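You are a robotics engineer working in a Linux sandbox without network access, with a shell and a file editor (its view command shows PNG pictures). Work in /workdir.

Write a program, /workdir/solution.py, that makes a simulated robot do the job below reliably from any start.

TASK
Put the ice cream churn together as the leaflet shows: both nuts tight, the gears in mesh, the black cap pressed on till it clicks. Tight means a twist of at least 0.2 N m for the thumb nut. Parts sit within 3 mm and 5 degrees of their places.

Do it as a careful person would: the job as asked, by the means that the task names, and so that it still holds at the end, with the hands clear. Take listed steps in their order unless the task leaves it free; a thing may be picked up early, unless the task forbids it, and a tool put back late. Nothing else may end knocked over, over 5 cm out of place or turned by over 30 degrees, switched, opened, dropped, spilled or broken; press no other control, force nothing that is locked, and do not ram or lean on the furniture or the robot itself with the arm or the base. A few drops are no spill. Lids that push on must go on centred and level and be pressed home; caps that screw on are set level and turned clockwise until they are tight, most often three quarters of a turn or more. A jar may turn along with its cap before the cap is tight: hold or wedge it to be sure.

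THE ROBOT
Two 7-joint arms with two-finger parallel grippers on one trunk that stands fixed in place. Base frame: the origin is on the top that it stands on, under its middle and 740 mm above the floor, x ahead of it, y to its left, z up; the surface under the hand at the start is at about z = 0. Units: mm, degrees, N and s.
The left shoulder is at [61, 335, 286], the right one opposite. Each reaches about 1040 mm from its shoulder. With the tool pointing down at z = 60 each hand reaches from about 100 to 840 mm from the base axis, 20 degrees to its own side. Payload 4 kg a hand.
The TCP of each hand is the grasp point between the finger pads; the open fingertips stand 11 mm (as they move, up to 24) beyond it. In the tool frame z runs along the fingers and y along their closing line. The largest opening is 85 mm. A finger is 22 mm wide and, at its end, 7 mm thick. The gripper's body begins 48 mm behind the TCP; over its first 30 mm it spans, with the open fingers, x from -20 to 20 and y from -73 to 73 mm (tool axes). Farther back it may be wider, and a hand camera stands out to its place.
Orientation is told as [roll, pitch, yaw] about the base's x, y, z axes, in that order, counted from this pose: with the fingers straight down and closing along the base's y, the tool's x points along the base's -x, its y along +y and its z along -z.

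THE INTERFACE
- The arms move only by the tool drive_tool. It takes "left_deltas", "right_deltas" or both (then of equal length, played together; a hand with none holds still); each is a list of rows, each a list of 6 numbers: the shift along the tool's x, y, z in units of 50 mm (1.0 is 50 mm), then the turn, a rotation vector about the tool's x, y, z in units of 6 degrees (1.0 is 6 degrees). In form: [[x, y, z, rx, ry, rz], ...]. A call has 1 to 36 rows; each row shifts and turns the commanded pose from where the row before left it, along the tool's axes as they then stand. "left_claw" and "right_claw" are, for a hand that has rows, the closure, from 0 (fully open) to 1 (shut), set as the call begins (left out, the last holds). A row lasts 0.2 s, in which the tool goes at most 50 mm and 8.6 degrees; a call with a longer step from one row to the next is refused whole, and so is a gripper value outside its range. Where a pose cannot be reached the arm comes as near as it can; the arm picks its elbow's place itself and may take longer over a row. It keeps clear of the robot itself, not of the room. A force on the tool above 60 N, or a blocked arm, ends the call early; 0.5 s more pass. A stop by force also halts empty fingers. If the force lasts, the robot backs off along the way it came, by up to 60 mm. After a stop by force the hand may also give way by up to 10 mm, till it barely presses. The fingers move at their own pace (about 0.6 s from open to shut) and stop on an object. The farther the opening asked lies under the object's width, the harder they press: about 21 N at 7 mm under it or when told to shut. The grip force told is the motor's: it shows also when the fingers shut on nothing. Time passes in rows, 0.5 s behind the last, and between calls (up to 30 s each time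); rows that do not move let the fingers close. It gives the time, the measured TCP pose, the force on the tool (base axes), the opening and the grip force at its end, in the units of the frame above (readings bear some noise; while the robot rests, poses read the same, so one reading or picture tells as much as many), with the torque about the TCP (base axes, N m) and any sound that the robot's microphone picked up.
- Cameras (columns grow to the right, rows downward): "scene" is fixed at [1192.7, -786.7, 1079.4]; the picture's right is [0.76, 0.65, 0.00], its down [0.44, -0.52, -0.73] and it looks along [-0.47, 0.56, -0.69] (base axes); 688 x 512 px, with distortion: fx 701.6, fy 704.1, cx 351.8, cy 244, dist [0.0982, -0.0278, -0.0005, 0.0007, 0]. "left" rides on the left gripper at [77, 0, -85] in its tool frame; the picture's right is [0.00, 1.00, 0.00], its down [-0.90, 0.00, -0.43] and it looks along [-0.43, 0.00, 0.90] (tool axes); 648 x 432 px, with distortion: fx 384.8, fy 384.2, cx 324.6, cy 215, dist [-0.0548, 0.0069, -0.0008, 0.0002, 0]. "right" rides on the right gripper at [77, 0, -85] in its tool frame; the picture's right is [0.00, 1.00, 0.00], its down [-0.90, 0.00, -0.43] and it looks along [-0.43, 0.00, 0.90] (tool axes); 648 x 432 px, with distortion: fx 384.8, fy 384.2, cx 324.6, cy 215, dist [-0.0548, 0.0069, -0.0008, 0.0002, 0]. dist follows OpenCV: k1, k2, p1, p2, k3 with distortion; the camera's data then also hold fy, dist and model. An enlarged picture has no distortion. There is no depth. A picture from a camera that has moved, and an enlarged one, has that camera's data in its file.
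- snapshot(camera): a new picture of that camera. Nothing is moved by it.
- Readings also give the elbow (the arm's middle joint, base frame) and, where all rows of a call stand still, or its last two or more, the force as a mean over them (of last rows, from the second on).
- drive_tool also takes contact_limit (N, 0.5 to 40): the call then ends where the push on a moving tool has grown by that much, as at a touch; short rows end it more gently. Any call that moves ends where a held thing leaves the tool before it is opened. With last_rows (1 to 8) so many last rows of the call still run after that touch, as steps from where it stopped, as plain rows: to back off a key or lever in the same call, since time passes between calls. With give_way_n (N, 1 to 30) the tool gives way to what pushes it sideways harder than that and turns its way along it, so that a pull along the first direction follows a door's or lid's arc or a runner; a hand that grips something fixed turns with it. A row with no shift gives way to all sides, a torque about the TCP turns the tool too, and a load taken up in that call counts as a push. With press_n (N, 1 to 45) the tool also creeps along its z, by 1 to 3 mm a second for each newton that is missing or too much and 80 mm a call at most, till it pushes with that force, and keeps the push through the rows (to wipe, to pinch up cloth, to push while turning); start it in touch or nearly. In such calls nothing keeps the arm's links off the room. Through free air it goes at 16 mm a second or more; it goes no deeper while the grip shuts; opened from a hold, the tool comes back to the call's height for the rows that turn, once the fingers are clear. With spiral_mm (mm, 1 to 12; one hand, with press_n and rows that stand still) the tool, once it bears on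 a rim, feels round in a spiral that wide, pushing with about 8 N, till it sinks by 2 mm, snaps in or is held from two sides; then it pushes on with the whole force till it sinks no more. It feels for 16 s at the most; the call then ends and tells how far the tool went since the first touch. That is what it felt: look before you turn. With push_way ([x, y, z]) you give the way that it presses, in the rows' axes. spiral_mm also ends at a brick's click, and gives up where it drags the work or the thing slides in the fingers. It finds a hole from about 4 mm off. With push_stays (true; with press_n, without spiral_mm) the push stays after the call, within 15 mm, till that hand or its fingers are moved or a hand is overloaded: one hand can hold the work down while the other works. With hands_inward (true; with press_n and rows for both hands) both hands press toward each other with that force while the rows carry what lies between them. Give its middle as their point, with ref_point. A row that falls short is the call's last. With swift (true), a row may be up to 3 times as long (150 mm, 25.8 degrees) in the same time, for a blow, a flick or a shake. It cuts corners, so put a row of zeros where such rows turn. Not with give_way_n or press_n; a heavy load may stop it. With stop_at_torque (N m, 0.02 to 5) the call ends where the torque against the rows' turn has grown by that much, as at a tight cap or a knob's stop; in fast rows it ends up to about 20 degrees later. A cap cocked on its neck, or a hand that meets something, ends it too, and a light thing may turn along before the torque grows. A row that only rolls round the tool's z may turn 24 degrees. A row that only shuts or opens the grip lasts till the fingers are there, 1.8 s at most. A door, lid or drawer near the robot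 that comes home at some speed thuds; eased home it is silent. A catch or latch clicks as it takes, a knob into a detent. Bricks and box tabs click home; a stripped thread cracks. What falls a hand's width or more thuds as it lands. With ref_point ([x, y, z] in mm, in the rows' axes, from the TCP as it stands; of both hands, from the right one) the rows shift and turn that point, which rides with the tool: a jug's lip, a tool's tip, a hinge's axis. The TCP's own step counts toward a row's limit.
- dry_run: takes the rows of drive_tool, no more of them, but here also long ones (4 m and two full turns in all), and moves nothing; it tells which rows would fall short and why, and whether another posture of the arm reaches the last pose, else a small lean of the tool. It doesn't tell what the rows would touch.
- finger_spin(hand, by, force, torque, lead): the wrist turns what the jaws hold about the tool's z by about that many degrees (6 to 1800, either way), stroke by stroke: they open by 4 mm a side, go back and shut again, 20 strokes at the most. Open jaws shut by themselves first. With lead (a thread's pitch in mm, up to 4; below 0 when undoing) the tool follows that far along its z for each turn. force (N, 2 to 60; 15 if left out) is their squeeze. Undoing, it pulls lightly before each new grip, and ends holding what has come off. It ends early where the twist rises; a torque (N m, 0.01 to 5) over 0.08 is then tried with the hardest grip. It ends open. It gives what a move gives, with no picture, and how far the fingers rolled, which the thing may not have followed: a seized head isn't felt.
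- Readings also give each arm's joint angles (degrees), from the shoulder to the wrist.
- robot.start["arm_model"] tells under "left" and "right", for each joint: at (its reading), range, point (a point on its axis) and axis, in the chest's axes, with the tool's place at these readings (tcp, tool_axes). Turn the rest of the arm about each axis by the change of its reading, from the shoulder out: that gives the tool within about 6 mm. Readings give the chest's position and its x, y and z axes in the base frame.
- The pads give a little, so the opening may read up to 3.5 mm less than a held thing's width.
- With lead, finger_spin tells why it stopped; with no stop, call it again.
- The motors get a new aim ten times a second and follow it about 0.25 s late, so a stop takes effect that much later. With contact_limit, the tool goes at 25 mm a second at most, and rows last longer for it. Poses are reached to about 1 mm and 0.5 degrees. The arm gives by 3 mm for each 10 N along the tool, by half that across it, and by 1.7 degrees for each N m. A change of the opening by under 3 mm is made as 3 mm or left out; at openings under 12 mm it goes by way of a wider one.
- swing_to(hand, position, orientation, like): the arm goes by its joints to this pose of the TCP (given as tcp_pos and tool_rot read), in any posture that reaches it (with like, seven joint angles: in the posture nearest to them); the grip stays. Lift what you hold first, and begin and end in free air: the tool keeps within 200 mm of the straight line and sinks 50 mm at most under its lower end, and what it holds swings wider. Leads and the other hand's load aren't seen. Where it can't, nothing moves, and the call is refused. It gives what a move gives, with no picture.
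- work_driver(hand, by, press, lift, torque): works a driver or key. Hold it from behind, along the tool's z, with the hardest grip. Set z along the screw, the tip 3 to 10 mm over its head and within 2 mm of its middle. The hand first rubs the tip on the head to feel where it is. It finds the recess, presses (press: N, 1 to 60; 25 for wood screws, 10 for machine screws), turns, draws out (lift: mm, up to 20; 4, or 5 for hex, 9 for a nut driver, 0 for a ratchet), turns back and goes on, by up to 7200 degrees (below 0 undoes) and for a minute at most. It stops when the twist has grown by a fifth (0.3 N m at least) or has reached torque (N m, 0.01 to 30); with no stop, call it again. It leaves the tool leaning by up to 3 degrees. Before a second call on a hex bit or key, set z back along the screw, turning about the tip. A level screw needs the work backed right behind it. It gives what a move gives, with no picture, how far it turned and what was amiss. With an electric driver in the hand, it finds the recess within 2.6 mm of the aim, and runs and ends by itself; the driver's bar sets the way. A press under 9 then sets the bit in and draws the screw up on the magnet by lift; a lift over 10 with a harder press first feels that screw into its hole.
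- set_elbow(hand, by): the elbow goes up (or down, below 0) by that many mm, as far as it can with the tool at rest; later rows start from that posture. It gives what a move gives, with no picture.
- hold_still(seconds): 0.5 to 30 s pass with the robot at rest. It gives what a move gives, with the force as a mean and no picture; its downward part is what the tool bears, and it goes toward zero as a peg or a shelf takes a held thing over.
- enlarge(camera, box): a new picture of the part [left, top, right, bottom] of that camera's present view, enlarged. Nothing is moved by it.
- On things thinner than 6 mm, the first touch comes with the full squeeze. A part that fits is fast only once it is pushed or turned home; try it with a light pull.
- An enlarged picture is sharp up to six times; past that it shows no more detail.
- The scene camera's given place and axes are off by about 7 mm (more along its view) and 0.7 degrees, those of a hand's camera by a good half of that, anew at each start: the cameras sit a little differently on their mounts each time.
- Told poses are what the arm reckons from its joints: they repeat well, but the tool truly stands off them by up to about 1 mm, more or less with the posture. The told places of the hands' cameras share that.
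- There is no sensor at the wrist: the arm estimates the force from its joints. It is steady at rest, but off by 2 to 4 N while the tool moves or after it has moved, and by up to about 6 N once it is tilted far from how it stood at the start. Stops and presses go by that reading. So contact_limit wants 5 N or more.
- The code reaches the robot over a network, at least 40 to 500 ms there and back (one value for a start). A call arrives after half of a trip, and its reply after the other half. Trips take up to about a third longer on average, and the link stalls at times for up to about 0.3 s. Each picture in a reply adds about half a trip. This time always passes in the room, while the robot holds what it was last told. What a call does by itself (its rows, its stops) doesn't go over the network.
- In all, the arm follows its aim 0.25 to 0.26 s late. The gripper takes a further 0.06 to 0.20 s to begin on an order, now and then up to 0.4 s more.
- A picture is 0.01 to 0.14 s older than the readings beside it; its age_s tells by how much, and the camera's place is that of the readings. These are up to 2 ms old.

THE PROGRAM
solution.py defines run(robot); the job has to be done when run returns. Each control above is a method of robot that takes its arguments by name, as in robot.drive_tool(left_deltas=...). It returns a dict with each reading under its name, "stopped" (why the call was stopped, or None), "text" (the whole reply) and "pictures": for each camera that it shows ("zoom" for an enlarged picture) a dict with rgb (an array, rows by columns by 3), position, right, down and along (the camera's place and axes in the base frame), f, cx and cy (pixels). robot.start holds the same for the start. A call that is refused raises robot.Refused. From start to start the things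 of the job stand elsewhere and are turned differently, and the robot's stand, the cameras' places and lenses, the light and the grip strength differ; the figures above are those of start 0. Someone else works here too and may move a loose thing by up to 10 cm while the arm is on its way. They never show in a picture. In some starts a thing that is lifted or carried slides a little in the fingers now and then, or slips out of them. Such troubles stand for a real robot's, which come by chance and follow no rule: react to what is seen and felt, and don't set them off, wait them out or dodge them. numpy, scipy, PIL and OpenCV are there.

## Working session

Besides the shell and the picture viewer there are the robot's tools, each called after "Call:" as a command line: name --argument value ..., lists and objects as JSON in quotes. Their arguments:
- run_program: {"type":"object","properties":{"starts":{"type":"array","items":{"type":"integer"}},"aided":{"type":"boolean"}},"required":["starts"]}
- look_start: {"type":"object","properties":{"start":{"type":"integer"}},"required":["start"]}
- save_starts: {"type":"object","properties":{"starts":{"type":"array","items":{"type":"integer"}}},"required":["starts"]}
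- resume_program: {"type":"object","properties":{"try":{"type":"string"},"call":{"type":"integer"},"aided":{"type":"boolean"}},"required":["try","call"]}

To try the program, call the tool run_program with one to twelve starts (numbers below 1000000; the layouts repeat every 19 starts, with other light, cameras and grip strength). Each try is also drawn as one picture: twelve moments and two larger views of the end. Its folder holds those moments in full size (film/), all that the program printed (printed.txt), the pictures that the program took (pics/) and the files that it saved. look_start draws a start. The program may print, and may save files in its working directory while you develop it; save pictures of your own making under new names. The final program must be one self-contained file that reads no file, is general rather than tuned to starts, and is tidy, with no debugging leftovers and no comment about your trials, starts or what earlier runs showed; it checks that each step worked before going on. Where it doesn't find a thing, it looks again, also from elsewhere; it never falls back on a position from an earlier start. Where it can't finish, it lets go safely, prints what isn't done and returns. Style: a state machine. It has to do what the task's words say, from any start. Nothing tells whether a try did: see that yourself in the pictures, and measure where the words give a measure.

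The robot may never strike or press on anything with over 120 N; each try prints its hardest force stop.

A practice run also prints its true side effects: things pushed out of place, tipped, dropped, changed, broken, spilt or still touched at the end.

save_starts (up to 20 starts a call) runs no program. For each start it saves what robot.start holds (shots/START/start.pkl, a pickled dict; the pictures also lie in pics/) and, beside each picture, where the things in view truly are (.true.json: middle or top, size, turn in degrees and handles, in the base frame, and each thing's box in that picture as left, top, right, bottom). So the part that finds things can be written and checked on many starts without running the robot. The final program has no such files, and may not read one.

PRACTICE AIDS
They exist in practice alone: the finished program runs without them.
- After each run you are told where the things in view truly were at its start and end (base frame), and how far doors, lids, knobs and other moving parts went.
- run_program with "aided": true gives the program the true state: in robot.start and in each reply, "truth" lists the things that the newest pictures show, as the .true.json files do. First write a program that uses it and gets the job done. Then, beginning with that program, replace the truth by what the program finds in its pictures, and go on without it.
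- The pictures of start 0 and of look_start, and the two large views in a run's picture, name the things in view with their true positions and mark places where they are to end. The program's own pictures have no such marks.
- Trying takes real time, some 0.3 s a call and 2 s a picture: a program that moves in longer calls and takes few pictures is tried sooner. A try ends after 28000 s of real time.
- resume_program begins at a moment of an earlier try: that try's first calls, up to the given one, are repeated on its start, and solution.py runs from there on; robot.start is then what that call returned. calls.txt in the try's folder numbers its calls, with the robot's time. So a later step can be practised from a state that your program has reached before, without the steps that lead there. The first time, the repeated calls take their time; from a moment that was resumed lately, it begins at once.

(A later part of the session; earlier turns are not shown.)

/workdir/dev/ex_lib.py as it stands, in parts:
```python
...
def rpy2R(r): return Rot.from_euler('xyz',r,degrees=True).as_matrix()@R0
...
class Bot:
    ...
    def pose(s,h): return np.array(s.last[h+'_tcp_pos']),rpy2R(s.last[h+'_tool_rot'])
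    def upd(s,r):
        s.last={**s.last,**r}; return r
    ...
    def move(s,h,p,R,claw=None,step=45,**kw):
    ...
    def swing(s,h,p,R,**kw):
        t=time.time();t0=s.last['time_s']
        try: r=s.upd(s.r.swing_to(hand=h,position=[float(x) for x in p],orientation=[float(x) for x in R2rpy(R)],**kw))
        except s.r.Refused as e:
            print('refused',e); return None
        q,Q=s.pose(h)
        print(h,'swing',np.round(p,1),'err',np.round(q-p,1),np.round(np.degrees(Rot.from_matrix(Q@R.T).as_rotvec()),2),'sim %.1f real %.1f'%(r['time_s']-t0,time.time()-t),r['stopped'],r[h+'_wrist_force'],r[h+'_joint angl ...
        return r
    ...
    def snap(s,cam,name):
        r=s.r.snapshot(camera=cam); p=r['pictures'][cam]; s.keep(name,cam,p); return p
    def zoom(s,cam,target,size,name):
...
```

Call:
run_program --starts '[4]' --aided true

```text
start 4: the program ran to its end; ended at 77 s after 58 calls; force stops 0; side effects: none; picture: runs/003_start4/film.png
truly, at the start (base frame, mm): steel canister middle [499.0, -451.0, 69.0], turned -73.0 degrees; freezer block middle [655.0, -205.0, 64.0], turned -90.0 degrees; freezer block middle [655.0, -293.0, 64.0], turned 90.0 degrees; freezer block middle [515.0, -215.0, 64.0], turned 90.0 degrees; freezer block middle [442.0, -314.0, 64.0], turned 101.0 degrees; churn paddle middle [495.0, 210.0, 94.0], turned 90.0 degrees; white canister lid middle [659.0, -450.0, 25.0], turned -41.0 degrees; red bridge middle [580.0, 121.0, 36.0], turned 0.0 degrees; small gear middle [664.0, 314.0, 22.0], turned -41.0 degrees; crank gear middle [710.0, -21.0, 31.0], turned 40.0 degrees; thumb nut middle [762.0, 217.0, 8.0], turned -112.0 degrees; thumb nut middle [725.0, 119.0, 19.0], turned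 157.0 degrees; pin cap middle [456.0, 331.0, 20.0], turned -139.0 degrees; churn pail middle [550.0, -55.0, 95.0], turned 90.0 degrees; ice cream churn leaflet middle [257.0, -40.0, 133.0], turned 80.0 degrees; ice cream churn board middle [580.0, -55.0, 17.0], turned 90.0 degrees
truly, at the end (base frame, mm): steel canister middle [499.0, -451.0, 69.0], turned -73.0 degrees; freezer block middle [655.0, -205.0, 64.0], turned -90.0 degrees; freezer block middle [655.0, -293.0, 64.0], turned 90.0 degrees; freezer block middle [515.0, -215.0, 64.0], turned 90.0 degrees; freezer block middle [442.0, -314.0, 64.0], turned 101.0 degrees; churn paddle middle [495.0, 210.0, 94.0], turned 90.0 degrees; white canister lid middle [659.0, -450.0, 25.0], turned -41.0 degrees; red bridge middle [580.0, 121.0, 36.0], turned 0.0 degrees; small gear middle [664.0, 314.0, 22.0], turned -41.0 degrees; crank gear middle [710.0, -21.0, 31.0], turned 40.0 degrees; thumb nut middle [762.0, 217.0, 8.0], turned -112.0 degrees; thumb nut middle [725.0, 119.0, 19.0], turned 157.0 degrees; pin cap middle [456.0, 331.0, 20.0], turned -139.0 degrees; ice cream churn leaflet middle [257.0, -40.0, 133.0], turned 80.0 degrees; churn pail middle [550.0, -55.0, 95.0], turned 90.0 degrees; yellow t-shirt middle [272.0, -659.0, 33.0], its own corners (two of the hem, then the upper outer ends) [[287.0, -615.0, 1.0], [291.0, -670.0, 1.0], [291.0, -758.0, 1.0], [220.0, -614.0, 1.0]], the middle of its top edge [270.0, -689.0, 57.0], 19% lying open
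3.6, -12.1, 19.6, 2.4, 117.4, 157.9] []
left move [513.4 121.  217.1] err [ 2.2 -1.1  1.6] [0.2  0.6  0.21] sim 2.5 real 3.4 None [1.8, 0.4, 1.4] 85.2 0.0 [15.9, 29.0, -15.5, 86.1, 10.7, 62.9, 145.9] []
left move [751.6 119.  140.7] err [-82.6  -0.3  27.8] [ 0.1  -9.4   0.07] sim 3.6 real 4.3 None [-0.2, 1.5, -0.7] 85.2 0.0 [17.0, 74.8, -13.2, 2.3, 8.9, 115.5, 161.0] [('left hand out of reach, approached as far as the arm can', 'row 4 (row 4: joint 4, 6 at its end (1 is at the shoulder); short by 4.0 mm and 0.0 degrees)')]
left move [684.5 119.  106. ] err [ 0.2  0.  -1.1] [0.09 0.2  0.03] sim 2.9 real 3.8 None [1.5, 0.6, 2.0] 85.2 0.0 [10.7, 48.6, -21.0, 77.7, 35.2, 42.4, 133.8] []
left move [773.5 217.  132. ] err [-29.8 -29.8  -8.8] [ -0.12 -11.4   -0.18] sim 3.1 real 4.8 None [-0.7, 0.4, 2.1] 85.2 0.2 [10.9, 77.6, -18.5, 3.0, 17.3, 103.5, 168.1] [('left hand out of reach, approached as far as the arm can', 'row 4 (row 4: joint 4 at its end (1 is at the shoulder); short by 17.0 mm and 4.0 degrees)')]
left move [721.5 217.   95. ] err [ 0.8 -0.5  1. ] [-0.09 -0.1   0.17] sim 2.7 real 3.6 None [1.7, 0.8, 0.9] 85.2 0.0 [-0.3, 50.3, -22.2, 76.5, 33.4, 40.0, 145.3] []
left move [690.6 314.  143.7] err [  4.8 -16.4  -8.6] [ 0.2  -6.9   0.03] sim 2.9 real 4.5 None [-0.1, 1.8, 2.2] 85.2 0.0 [1.9, 77.2, -24.0, 4.2, 22.8, 114.5, 176.0] [('left hand out of reach, approached as far as the arm can', 'row 6 (row 6: joint 7 at its end (1 is at the shoulder); short by 19.0 mm and 7.0 degrees)')]
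left move [623.5 314.  109. ] err [-0.4 -0.1  0. ] [ 0.09 -0.2  -0.27] sim 3.1 real 4.6 None [1.5, 1.3, -0.2] 85.2 0.1 [-23.9, 42.8, -40.8, 100.3, 53.5, 35.1, 134.0] []
left move [482.6 331.  141.7] err [0.3 0.7 0.7] [-0.46 -0.1   0.29] sim 2.4 real 3.8 None [0.6, 0.3, 0.6] 85.2 0.1 [-25.5, 51.2, -48.5, 80.7, 28.8, 85.7, 154.1] []
left move [415.5 331.  107. ] err [-0.6  0.1  0.2] [ 0.28  0.2  -0.3 ] sim 2.7 real 4.2 None [1.7, -0.2, 0.3] 85.2 0.0 [-32.8, 23.2, -41.1, 137.8, 75.7, 16.8, 104.8] []
left move [456 331 300] err [ 0.1  0.3 -0.8] [-0.1 -0.3 -0.1] sim 2.9 real 3.8 None [-1.3, -0.2, 0.2] 85.2 0.2 [-49.0, 30.4, -76.4, 91.9, 29.9, 81.2, 149.9] []
left move [517.9 210.  311.6] err [1.  0.1 0.3] [-0.   0.2  0.4] sim 1.7 real 2.5 None [-1.5, 1.2, 1.5] 85.2 0.0 [-8.2, 51.2, -60.4, 48.7, 29.4, 115.7, 142.7] []
left move [398.  210.  286.8] err [-0.6  0.7 -1. ] [ 0.39 -0.1  -0.1 ] sim 2.4 real 3.0 None [1.8, 0.5, 2.1] 85.2 0.1 [-53.2, 13.5, -90.0, 111.6, 26.1, 58.9, 132.9] []
```

```bash
cd /workdir; cut -c1-260 runs/003_start4/printed.txt | head -24; cat > dev/mont.py <<'EOF'
import sys,cv2,numpy as np,os
def mont(files,out='/tmp/a.png',cols=3,w=648,gamma=1.0):
    ims=[]
    for f in files:
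        a=cv2.imread(f) if isinstance(f,str) else f
        if a is None: continue
        a=cv2.resize(a,(w,int(a.shape[0]*w/a.shape[1])),interpolation=cv2.INTER_AREA if w<a.shape[1] else cv2.INTER_CUBIC)
        if gamma!=1: a=(255*(a/255.)**gamma).astype(np.uint8)
        if isinstance(f,str): cv2.putText(a,os.path.basename(f)[:-4],(4,14),0,0.5,(0,255,255),1)
        ims.append(a)
    h=max(a.shape[0] for a in ims)
    ims=[cv2.copyMakeBorder(a,0,h-a.shape[0],0,0,0) for a in ims]
    while len(ims)%cols: ims.append(ims[0]*0)
    cv2.imwrite(out,np.vstack([np.hstack(ims[i:i+cols]) for i in range(0,len(ims),cols)]))
if __name__=='__main__':
    mont(sys.argv[3:],cols=int(sys.argv[1]),w=int(sys.argv[2]),gamma=float(os.environ.get('G',1)),out=os.environ.get('O','/tmp/a.png'))
EOF
cd runs/003_start4; G=0.8 python3 ../../dev/mont.py 3 648 can?.png lid?.png blk?.png; O=/tmp/b.png G=0.8 python3 ../../dev/mont.py 3 648 pail?.png stud0.png floor0.png crank?.png bridge?.png;  O=/tmp/c.png G=0.8 python3 ../../dev/mont.py 3 648 nut?.png nutb?.png gear?.png cap?.png pad*.png
```

```text
[{'name': 'steel canister', 'centre': [499.0, -451.0, 69.0], 'size': [84.0, 84.0, 115.0], 'yaw': -73.0, 'tilt': 0, 'foot_top_z': [11.0, 126.0]}, {'name': 'freezer block', 'centre': [655.0, -205.0, 64.0], 'size': [37.0, 100.0, 105.0], 'yaw': -90.0, 'tilt': 0, '
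right move [ 480 -403  300] err [ 0.  -0.6  0. ] [0. 0. 0.] sim 0.9 real 1.7 None [-1.8, -1.1, -0.6] 85.2 0.1 [31.1, 23.7, 60.8, 89.2, -20.9, 79.5, -148.5] []
right move [ 523.9 -451.   301.1] err [ 0.2  0.7 -0.1] [-0.09 -0.    0.14] sim 1.4 real 2.6 None [-1.7, -1.5, -1.5] 85.2 0.0 [5.9, 46.6, 46.7, 50.4, -20.0, 113.5, -148.7] []
right move [ 464.9 -451.   259.9] err [-0.3 -0.6  0.3] [ 0.1  -0.3  -0.01] sim 1.9 real 2.8 None [-0.2, -0.3, -1.0] 85.2 0.2 [20.3, 28.0, 55.7, 90.1, -20.5, 78.6, -142.0] []
right move [ 436.8 -558.8  217.4] err [-0.4  0.6 -0.2] [-0.   0.  -0.2] sim 3.0 real 4.3 None [0.2, 0.4, -1.4] 85.2 0.0 [-29.4, 28.2, 27.0, 94.7, -36.0, 74.6, -51.0] []
right move [ 615.1 -526.   126.6] err [-0.7 -0.8  0.2] [-0.13 -0.03  0.15] sim 3.2 real 4.3 None [-1.5, -0.8, -2.4] 85.2 0.1 [-24.2, 49.3, 20.0, 74.5, -47.3, 71.1, -60.2] []
right move [ 680.4 -450.   157.5] err [-6.3 -7.1 -3. ] [ 2.48 -3.88  5.04] sim 4.2 real 6.6 None [-3.5, -1.1, -1.6] 85.2 0.1 [-8.0, 73.6, 40.8, 8.5, -36.0, 116.2, -159.9] [('right hand out of reach, approached as far as the arm can', 'row 10 (row 10: joint 6 a
right move [ 600.6 -450.   145.8] err [ 0.1  0.5 -1.7] [0.29 0.   0.28] sim 3.6 real 5.0 None [-0.5, 0.7, 0.3] 85.2 0.0 [16.8, 41.2, 51.8, 96.0, -49.9, 52.0, -125.7] []
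right move [ 676.3 -293.   285.6] err [-16.9 -32.6 -31.5] [-0.39 -8.2   0.03] sim 3.0 real 4.9 None [-1.6, -1.2, -0.3] 85.2 0.1 [4.4, 61.1, 28.5, 17.8, -23.9, 117.2, -175.4] [('right hand out of reach, approached as far as the arm can', 'row 4 (row 4: joint 6,
right move [ 580.7 -355.4  230.8] err [-0.2 -0.   0.9] [ 0.14 -0.01  0.13] sim 2.9 real 4.2 None [-1.2, 0.8, -1.8] 85.2 0.0 [3.3, 26.1, 19.1, 90.0, -23.7, 58.5, -115.2] []
right move [ 655.  -404.2  221.7] err [-0.6 -0.8 -1.6] [ 0.1 -0.  -0.4] sim 2.8 real 4.1 None [-1.5, -1.0, -0.7] 85.2 0.0 [-14.4, 47.6, 6.1, 53.1, -23.1, 86.4, -68.7] []
right move [ 480 -403  300] err [1.4 0.3 2.8] [ 0.1 -0.1  0.2] sim 4.4 real 6.2 None [-2.3, -0.3, -1.0] 85.2 0.1 [13.8, 18.1, 32.9, 88.0, -10.1, 76.8, -159.8] []
left move [570.8 -55.  331.5] err [-50.3  55.9  13.5] [-0.1  -9.6   0.03] sim 2.0 real 3.3 None [0.4, 1.6, 0.9] 85.2 0.1 [29.5, 50.4, -11.2, 23.1, 0.9, 117.3, 142.8] [('left hand out of reach, approached as far as the arm can', 'row 3 (row 3: joint 6 at its en
left move [482.6 -55.  322.5] err [0.6 0.6 0.3] [ 0.3 -0.2  0.1] sim 1.7 real 2.4 None [0.9, 1.3, -0.5] 85.2 0.0 [38.1, 38.7, -9.9, 48.7, 6.2, 93.4, 134.4] []
left move [732.9 -21.  211.6] err [-162.3  -22.3   71.5] [ -0.32 -14.3   -0.12] sim 3.3 real 3.3 None [-0.6, 0.7, 2.0] 85.2 0.0 [33.1, 62.7, -10.1, 7.2, 4.1, 116.7, 143.5] [('left hand out of reach, approached as far as the arm can', 'row 3 (row 3: joint 6 at 
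left move [659.5 -21.  206.2] err [-0.5  0.8  0.2] [0.4 0.1 0.1] sim 2.2 real 2.9 None [-1.0, 0.5, 1.2] 85.2 0.0 [30.0, 70.5, -7.1, 3.2, 7.0, 107.0, 149.4] []
left move [602.9 121.  227.6] err [-1.8  0.8 -1. ] [-0.46 -0.7  -0.01] sim 2.4 real 3.5 None [-0.8, 0.6, 0.2] 85.2 0.1 [15.5, 63.6, -12.1, 19.6, 2.4, 117.4, 157.9] []
left move [513.4 121.  217.1] err [ 2.2 -1.1  1.6] [0.2  0.6  0.21] sim 2.5 real 3.4 None [1.8, 0.4, 1.4] 85.2 0.0 [15.9, 29.0, -15.5, 86.1, 10.7, 62.9, 145.9] []
left move [751.6 119.  140.7] err [-82.6  -0.3  27.8] [ 0.1  -9.4   0.07] sim 3.6 real 4.3 None [-0.2, 1.5, -0.7] 85.2 0.0 [17.0, 74.8, -13.2, 2.3, 8.9, 115.5, 161.0] [('left hand out of reach, approached as far as the arm can', 'row 4 (row 4: joint 4, 6 at it
left move [684.5 119.  106. ] err [ 0.2  0.  -1.1] [0.09 0.2  0.03] sim 2.9 real 3.8 None [1.5, 0.6, 2.0] 85.2 0.0 [10.7, 48.6, -21.0, 77.7, 35.2, 42.4, 133.8] []
left move [773.5 217.  132. ] err [-29.8 -29.8  -8.8] [ -0.12 -11.4   -0.18] sim 3.1 real 4.8 None [-0.7, 0.4, 2.1] 85.2 0.2 [10.9, 77.6, -18.5, 3.0, 17.3, 103.5, 168.1] [('left hand out of reach, approached as far as the arm can', 'row 4 (row 4: joint 4 at it
left move [721.5 217.   95. ] err [ 0.8 -0.5  1. ] [-0.09 -0.1   0.17] sim 2.7 real 3.6 None [1.7, 0.8, 0.9] 85.2 0.0 [-0.3, 50.3, -22.2, 76.5, 33.4, 40.0, 145.3] []
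left move [690.6 314.  143.7] err [  4.8 -16.4  -8.6] [ 0.2  -6.9   0.03] sim 2.9 real 4.5 None [-0.1, 1.8, 2.2] 85.2 0.0 [1.9, 77.2, -24.0, 4.2, 22.8, 114.5, 176.0] [('left hand out of reach, approached as far as the arm can', 'row 6 (row 6: joint 7 at its en
left move [623.5 314.  109. ] err [-0.4 -0.1  0. ] [ 0.09 -0.2  -0.27] sim 3.1 real 4.6 None [1.5, 1.3, -0.2] 85.2 0.1 [-23.9, 42.8, -40.8, 100.3, 53.5, 35.1, 134.0] []
```

View /tmp/a.png

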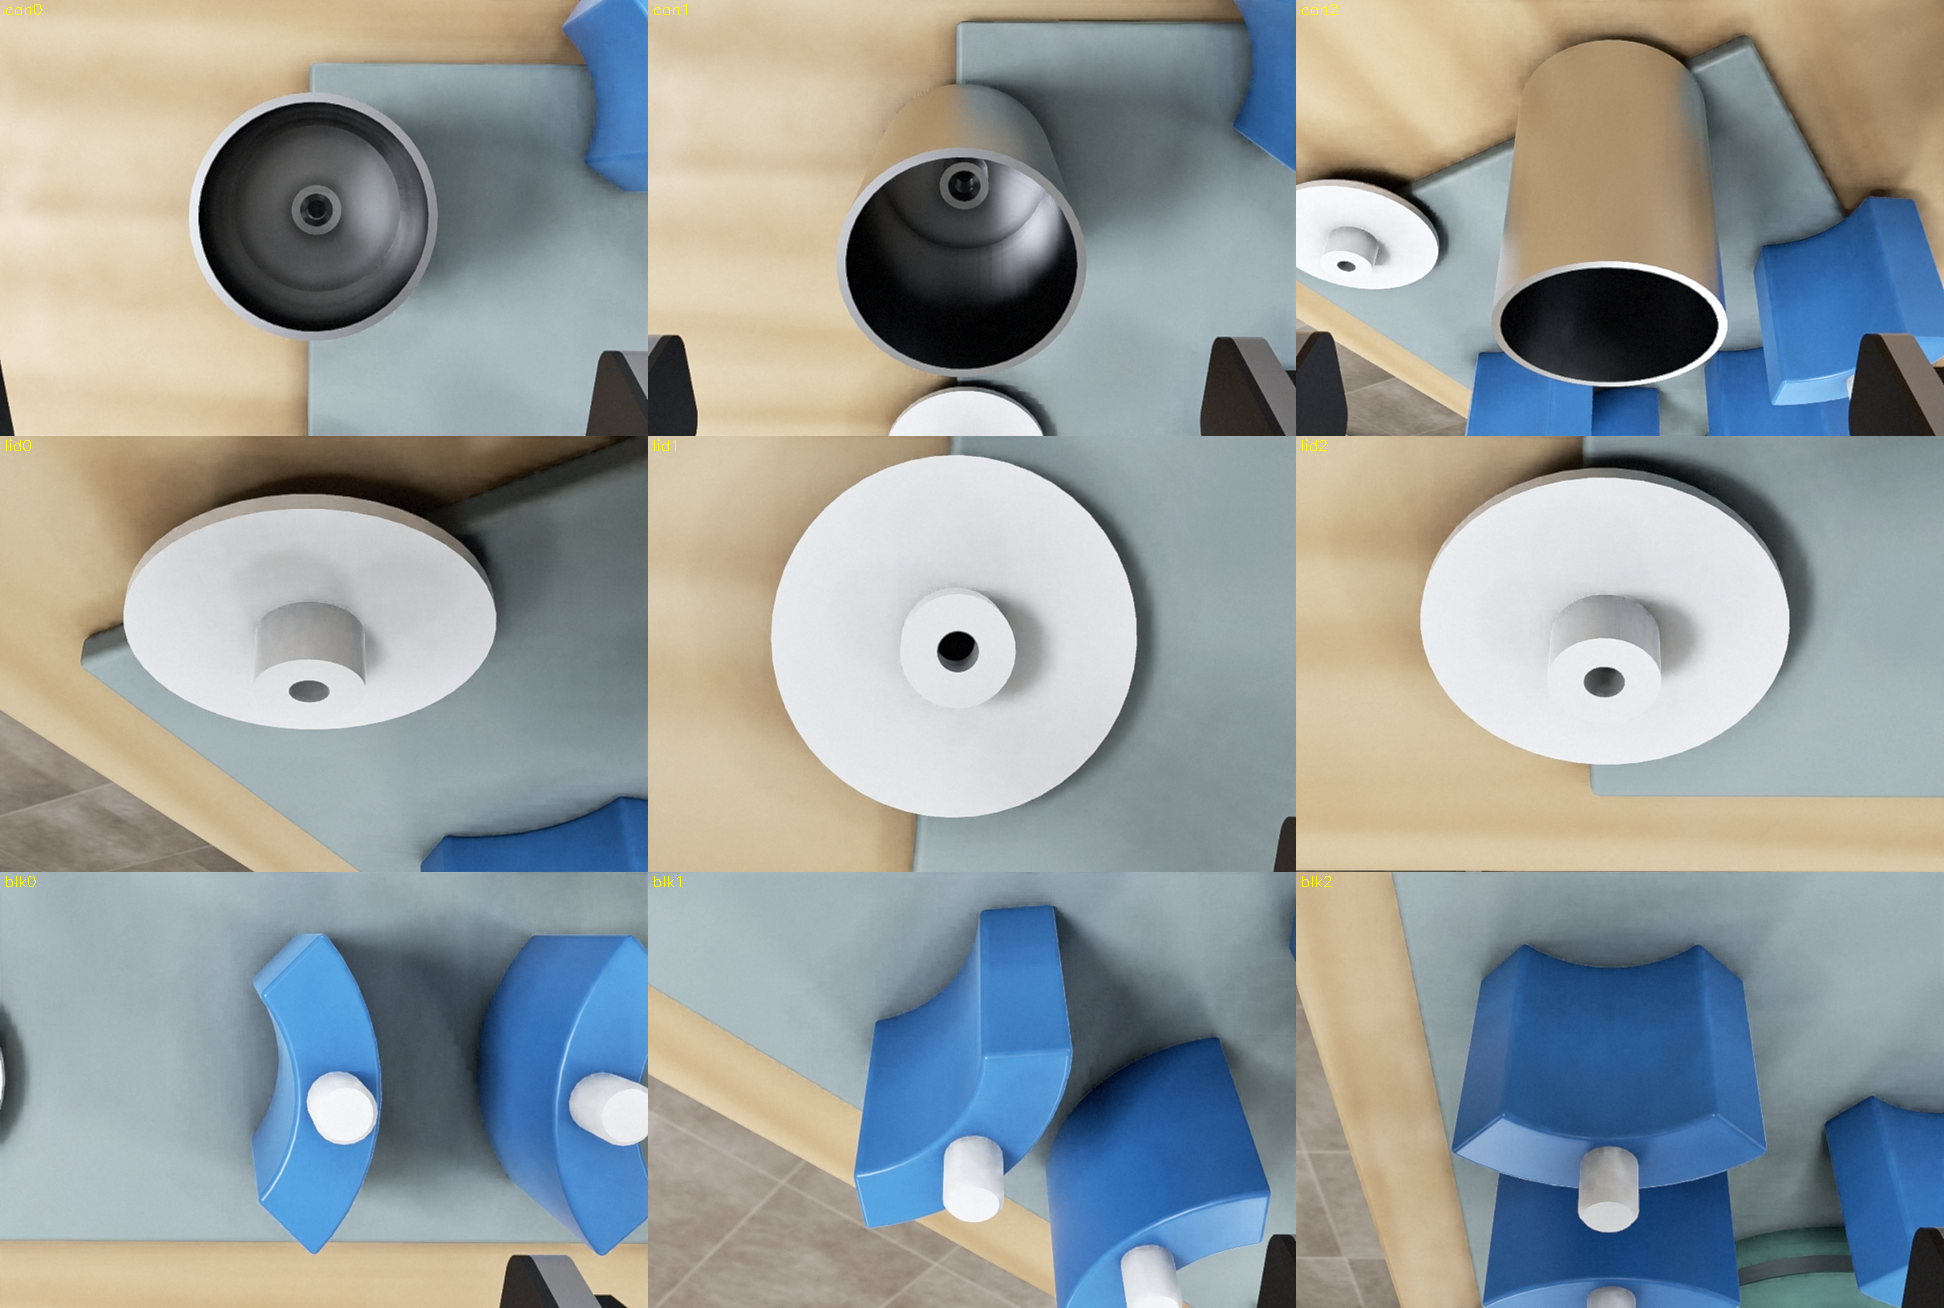

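View /tmp/b.png

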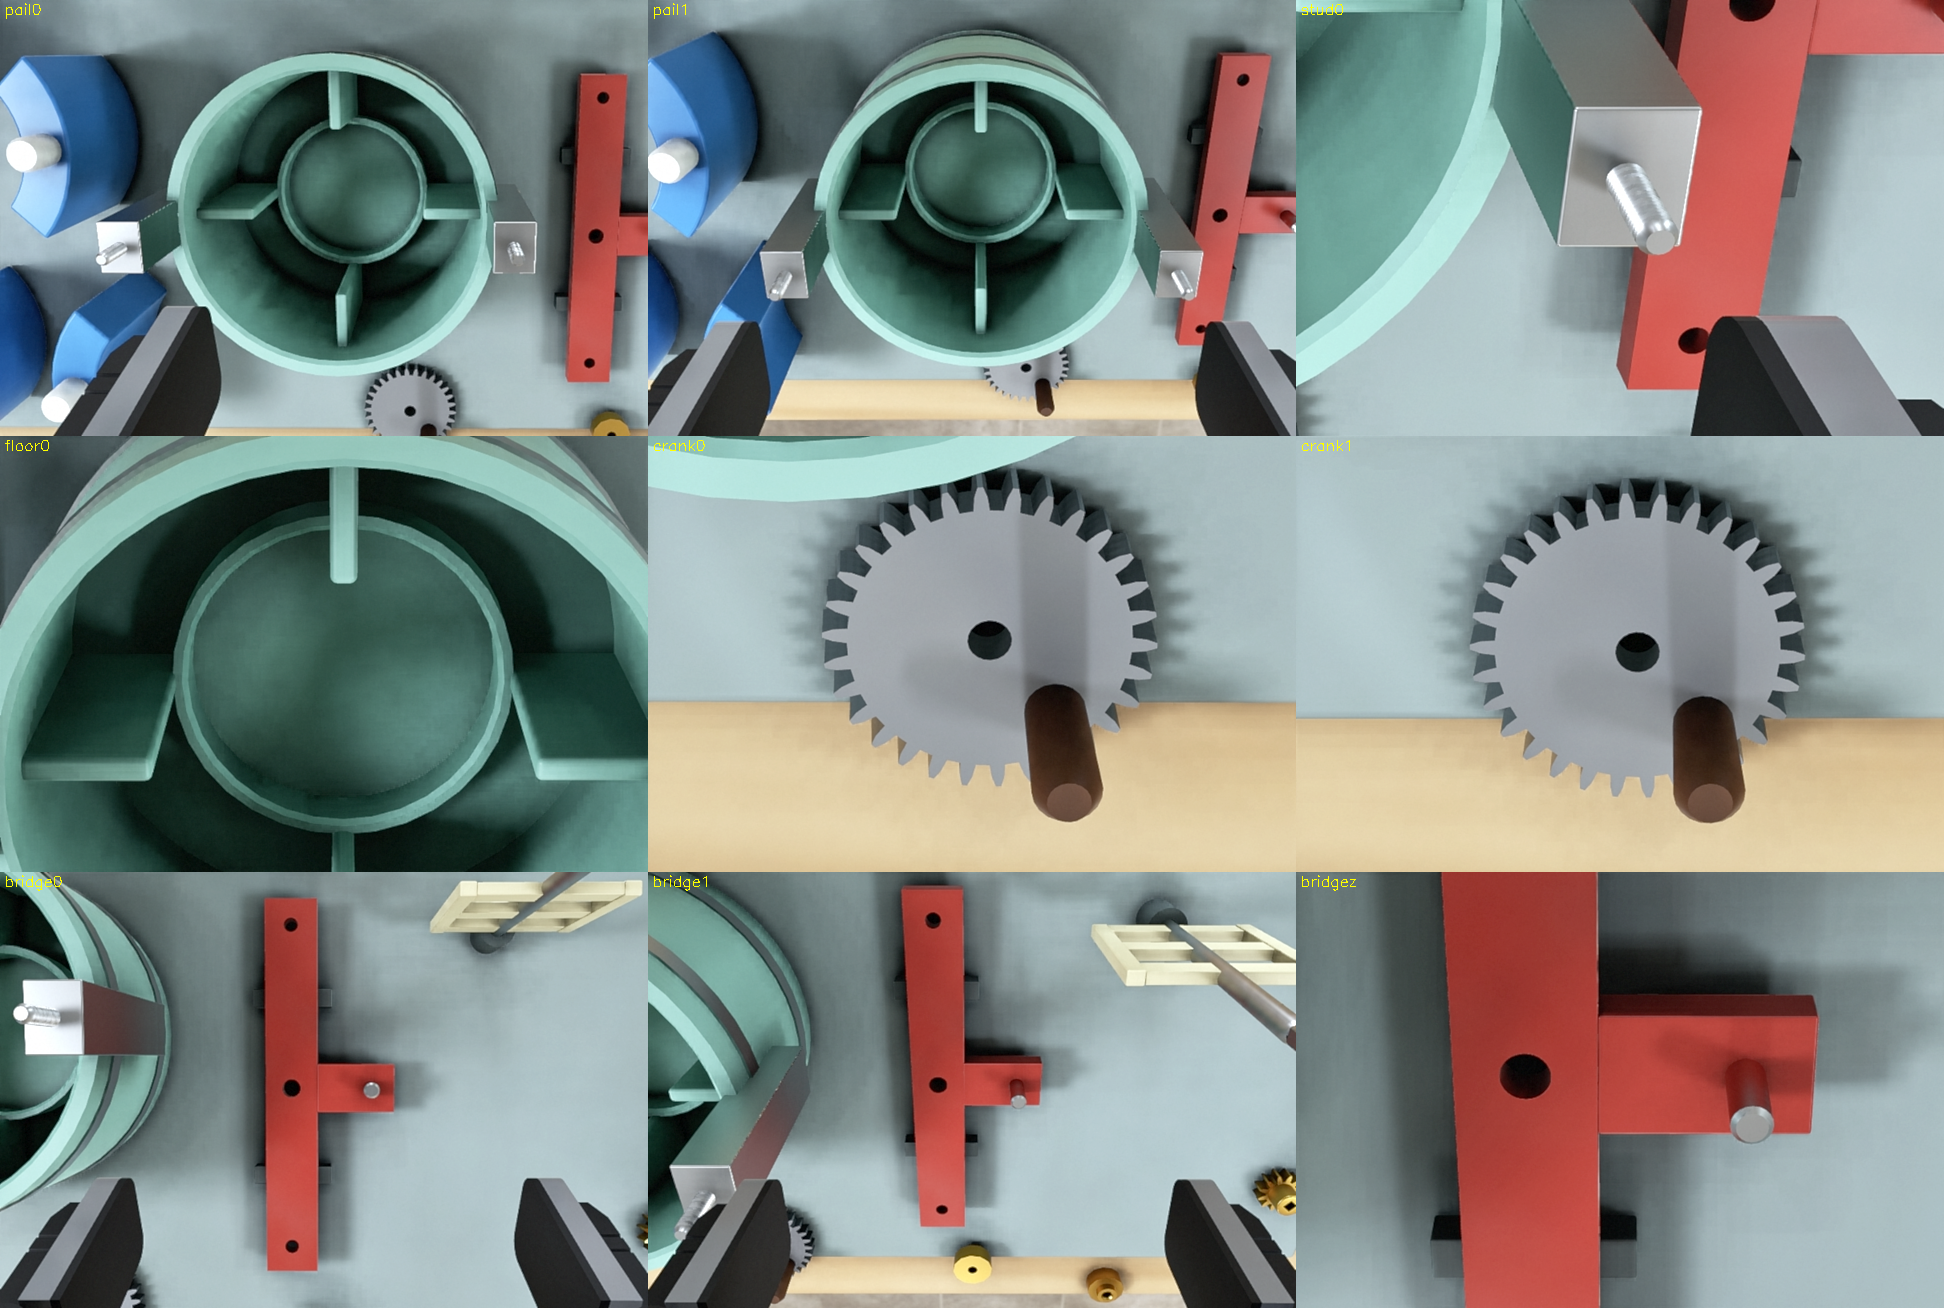

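View /tmp/c.png

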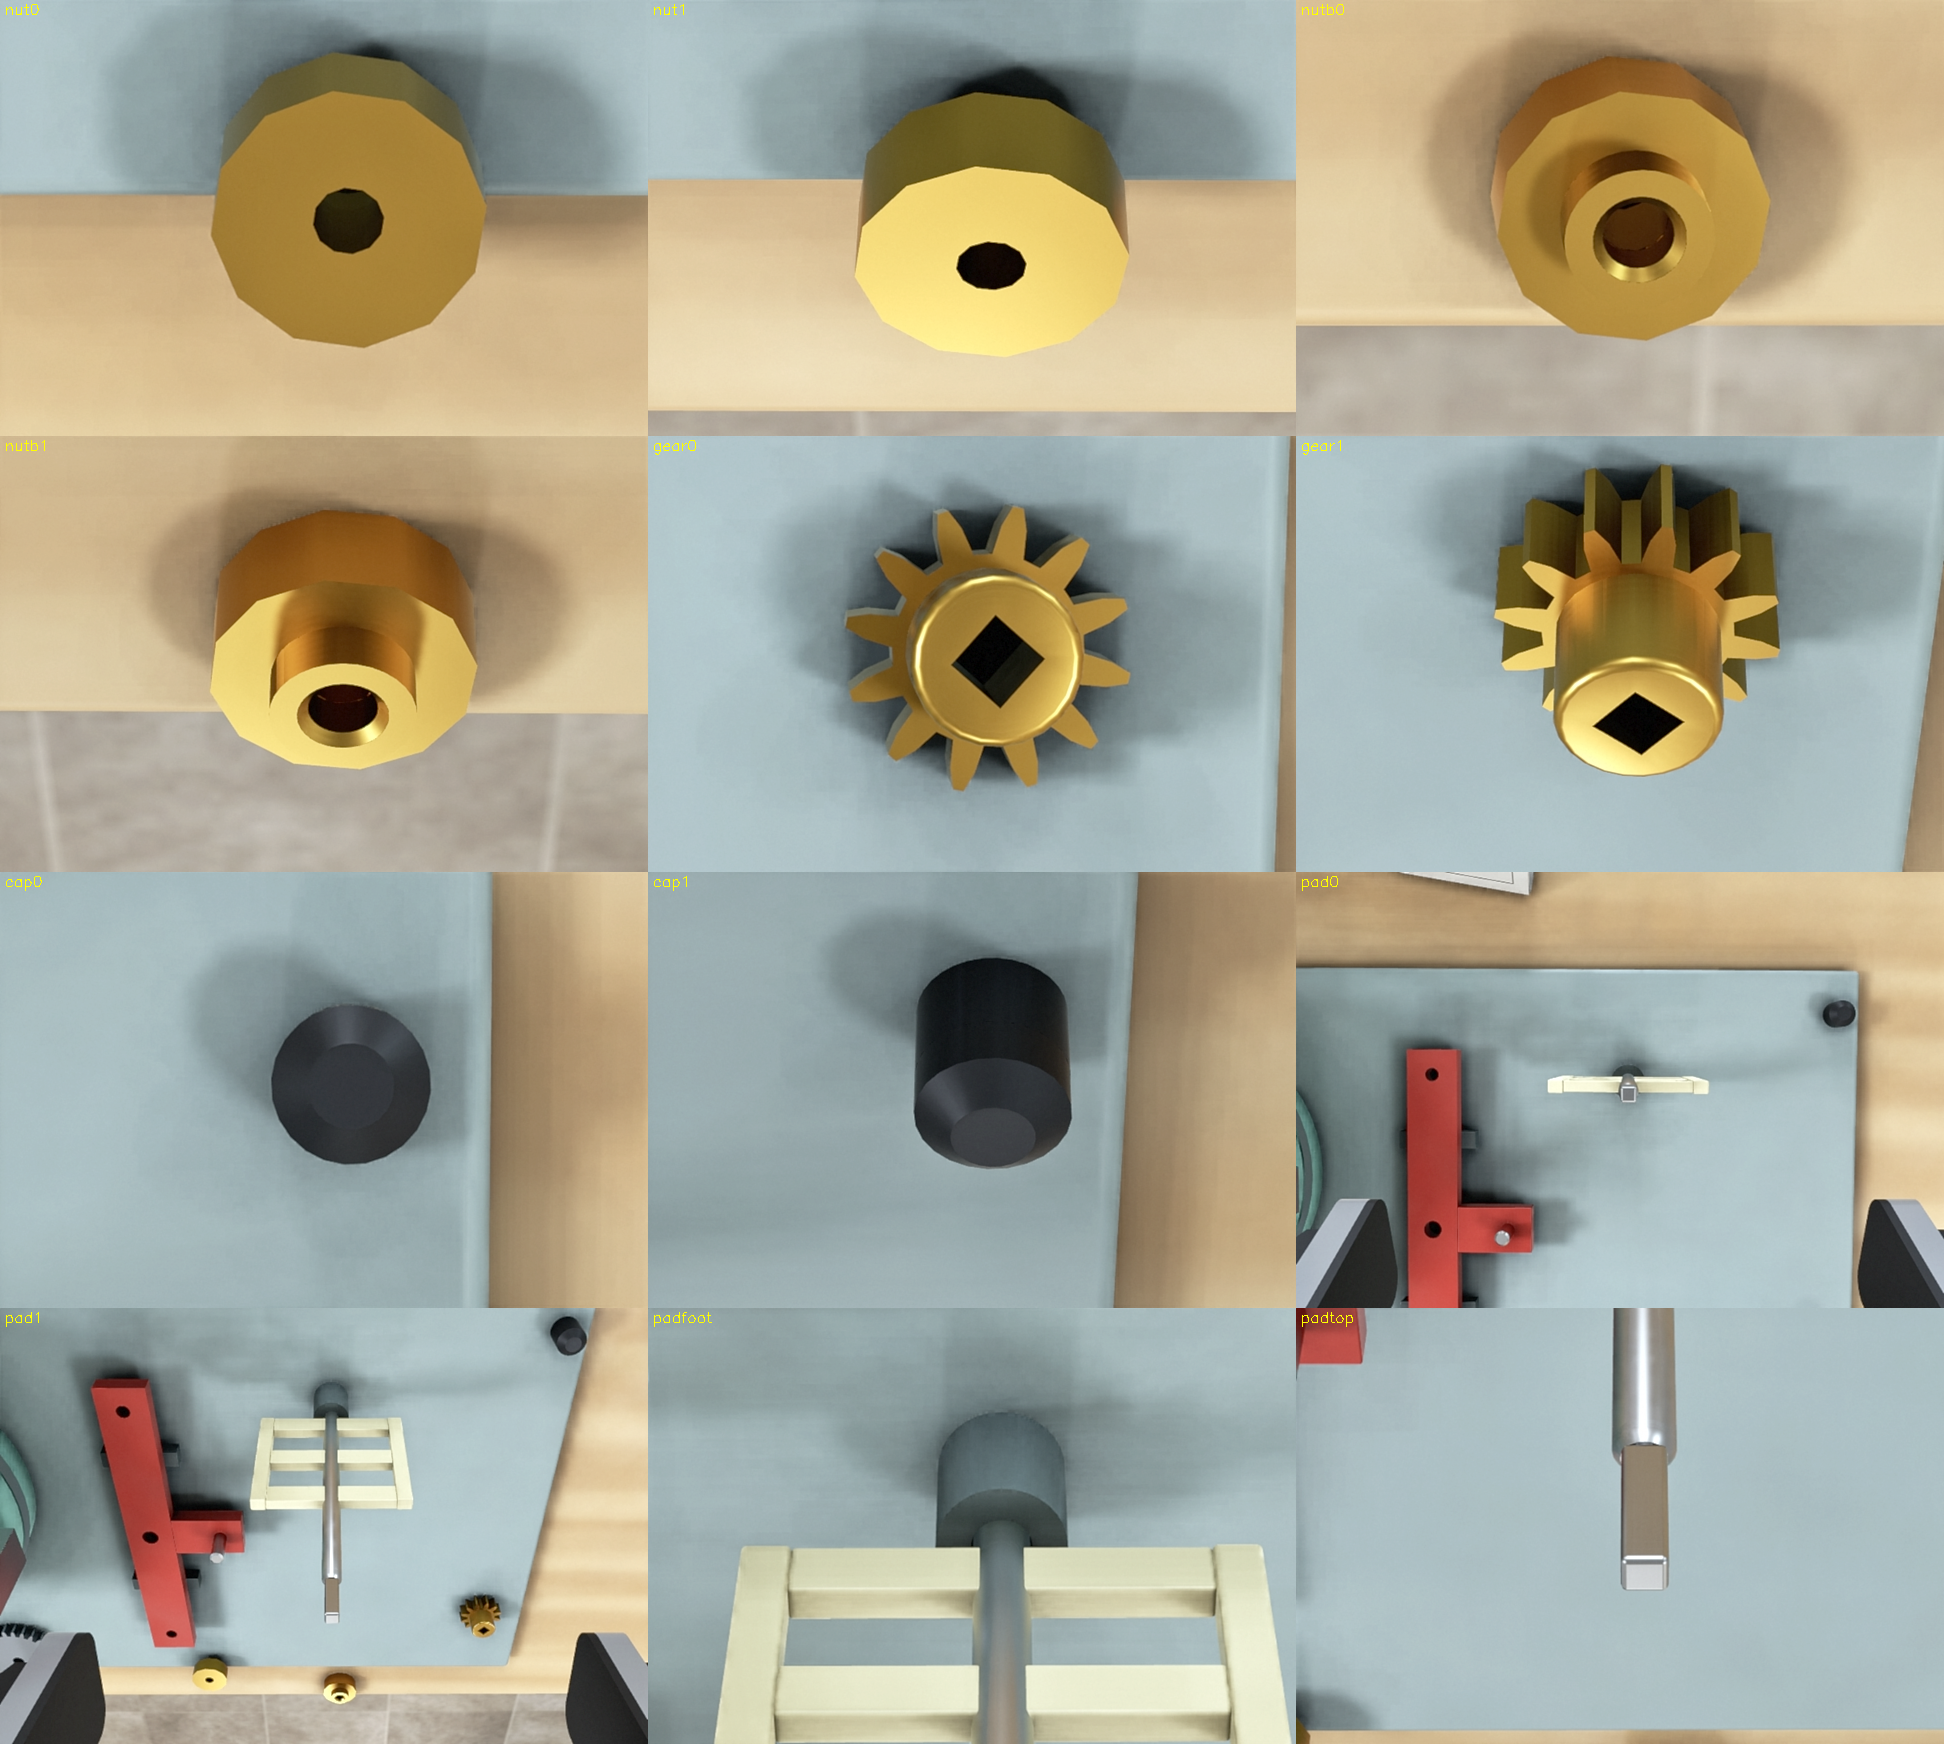

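```bash
cd /workdir/dev; cat > ex2.py <<'EOF'
def run(robot):
    b=Bot(robot)
    T={t['name']:t for t in b.truth}
    pail=np.array(T['churn pail']['centre']); pail[2]=110
    print('t0',time.time())
    for h,sg in (('left',1),('right',-1)):
        o='right' if h=='left' else 'left'
        b.swing(o,[350,-sg*400,330],rpy2R([0,0,0]))
        k=0
        for yaw,off in ((0,(0,0)),(90,(0,0)),(180,(0,0)),(270,(0,0))):
            p=pail+[0,0,170]
            R=rpy2R([0,0,yaw])
            if yaw==0: b.swing(h,p,R)
            else: b.move(h,p,R)
            b.zoom(h,pail,210,f'{h}_pail{yaw}')
            if yaw==0:
                b.snap(h,f'{h}_full')
                for s in (1,-1):
                    q,Q=b.pose(h)
                    b.zoom(h,q+Q@[0,s*46,-4],50,f'{h}_fing{s}')
                for cl in (0.6,):
                    b.move(h,p,R,claw=cl)
                    b.upd(robot.hold_still(seconds=0.5))
                    print(b.last[h+'_width'])
                    q,Q=b.pose(h)
                    b.zoom(h,q+Q@[0,0,5],50,f'{h}_fingc')
                b.move(h,p,R,claw=0)
        if h=='left':
            for d in ([0.5,0,0],[0.5,0,0],[0,0.5,0],[0,-0.5,0],[0,0,0],[0,0,0],[-1,0,0],[0,0,-5],[0,0,5]):
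                q,Q=b.pose(h); b.move(h,q+d,R)
            b.upd(robot.hold_still(seconds=1)); print(b.last['text'])
            print(robot.dry_run(left_deltas=[[0,0,0,0,0,-20]]))
        b.swing(h,[350,sg*400,330],rpy2R([0,0,0]))
    print('t1',time.time())
EOF
cat ex_lib.py ex2.py > ../solution.py
```

```text
(no output)
```

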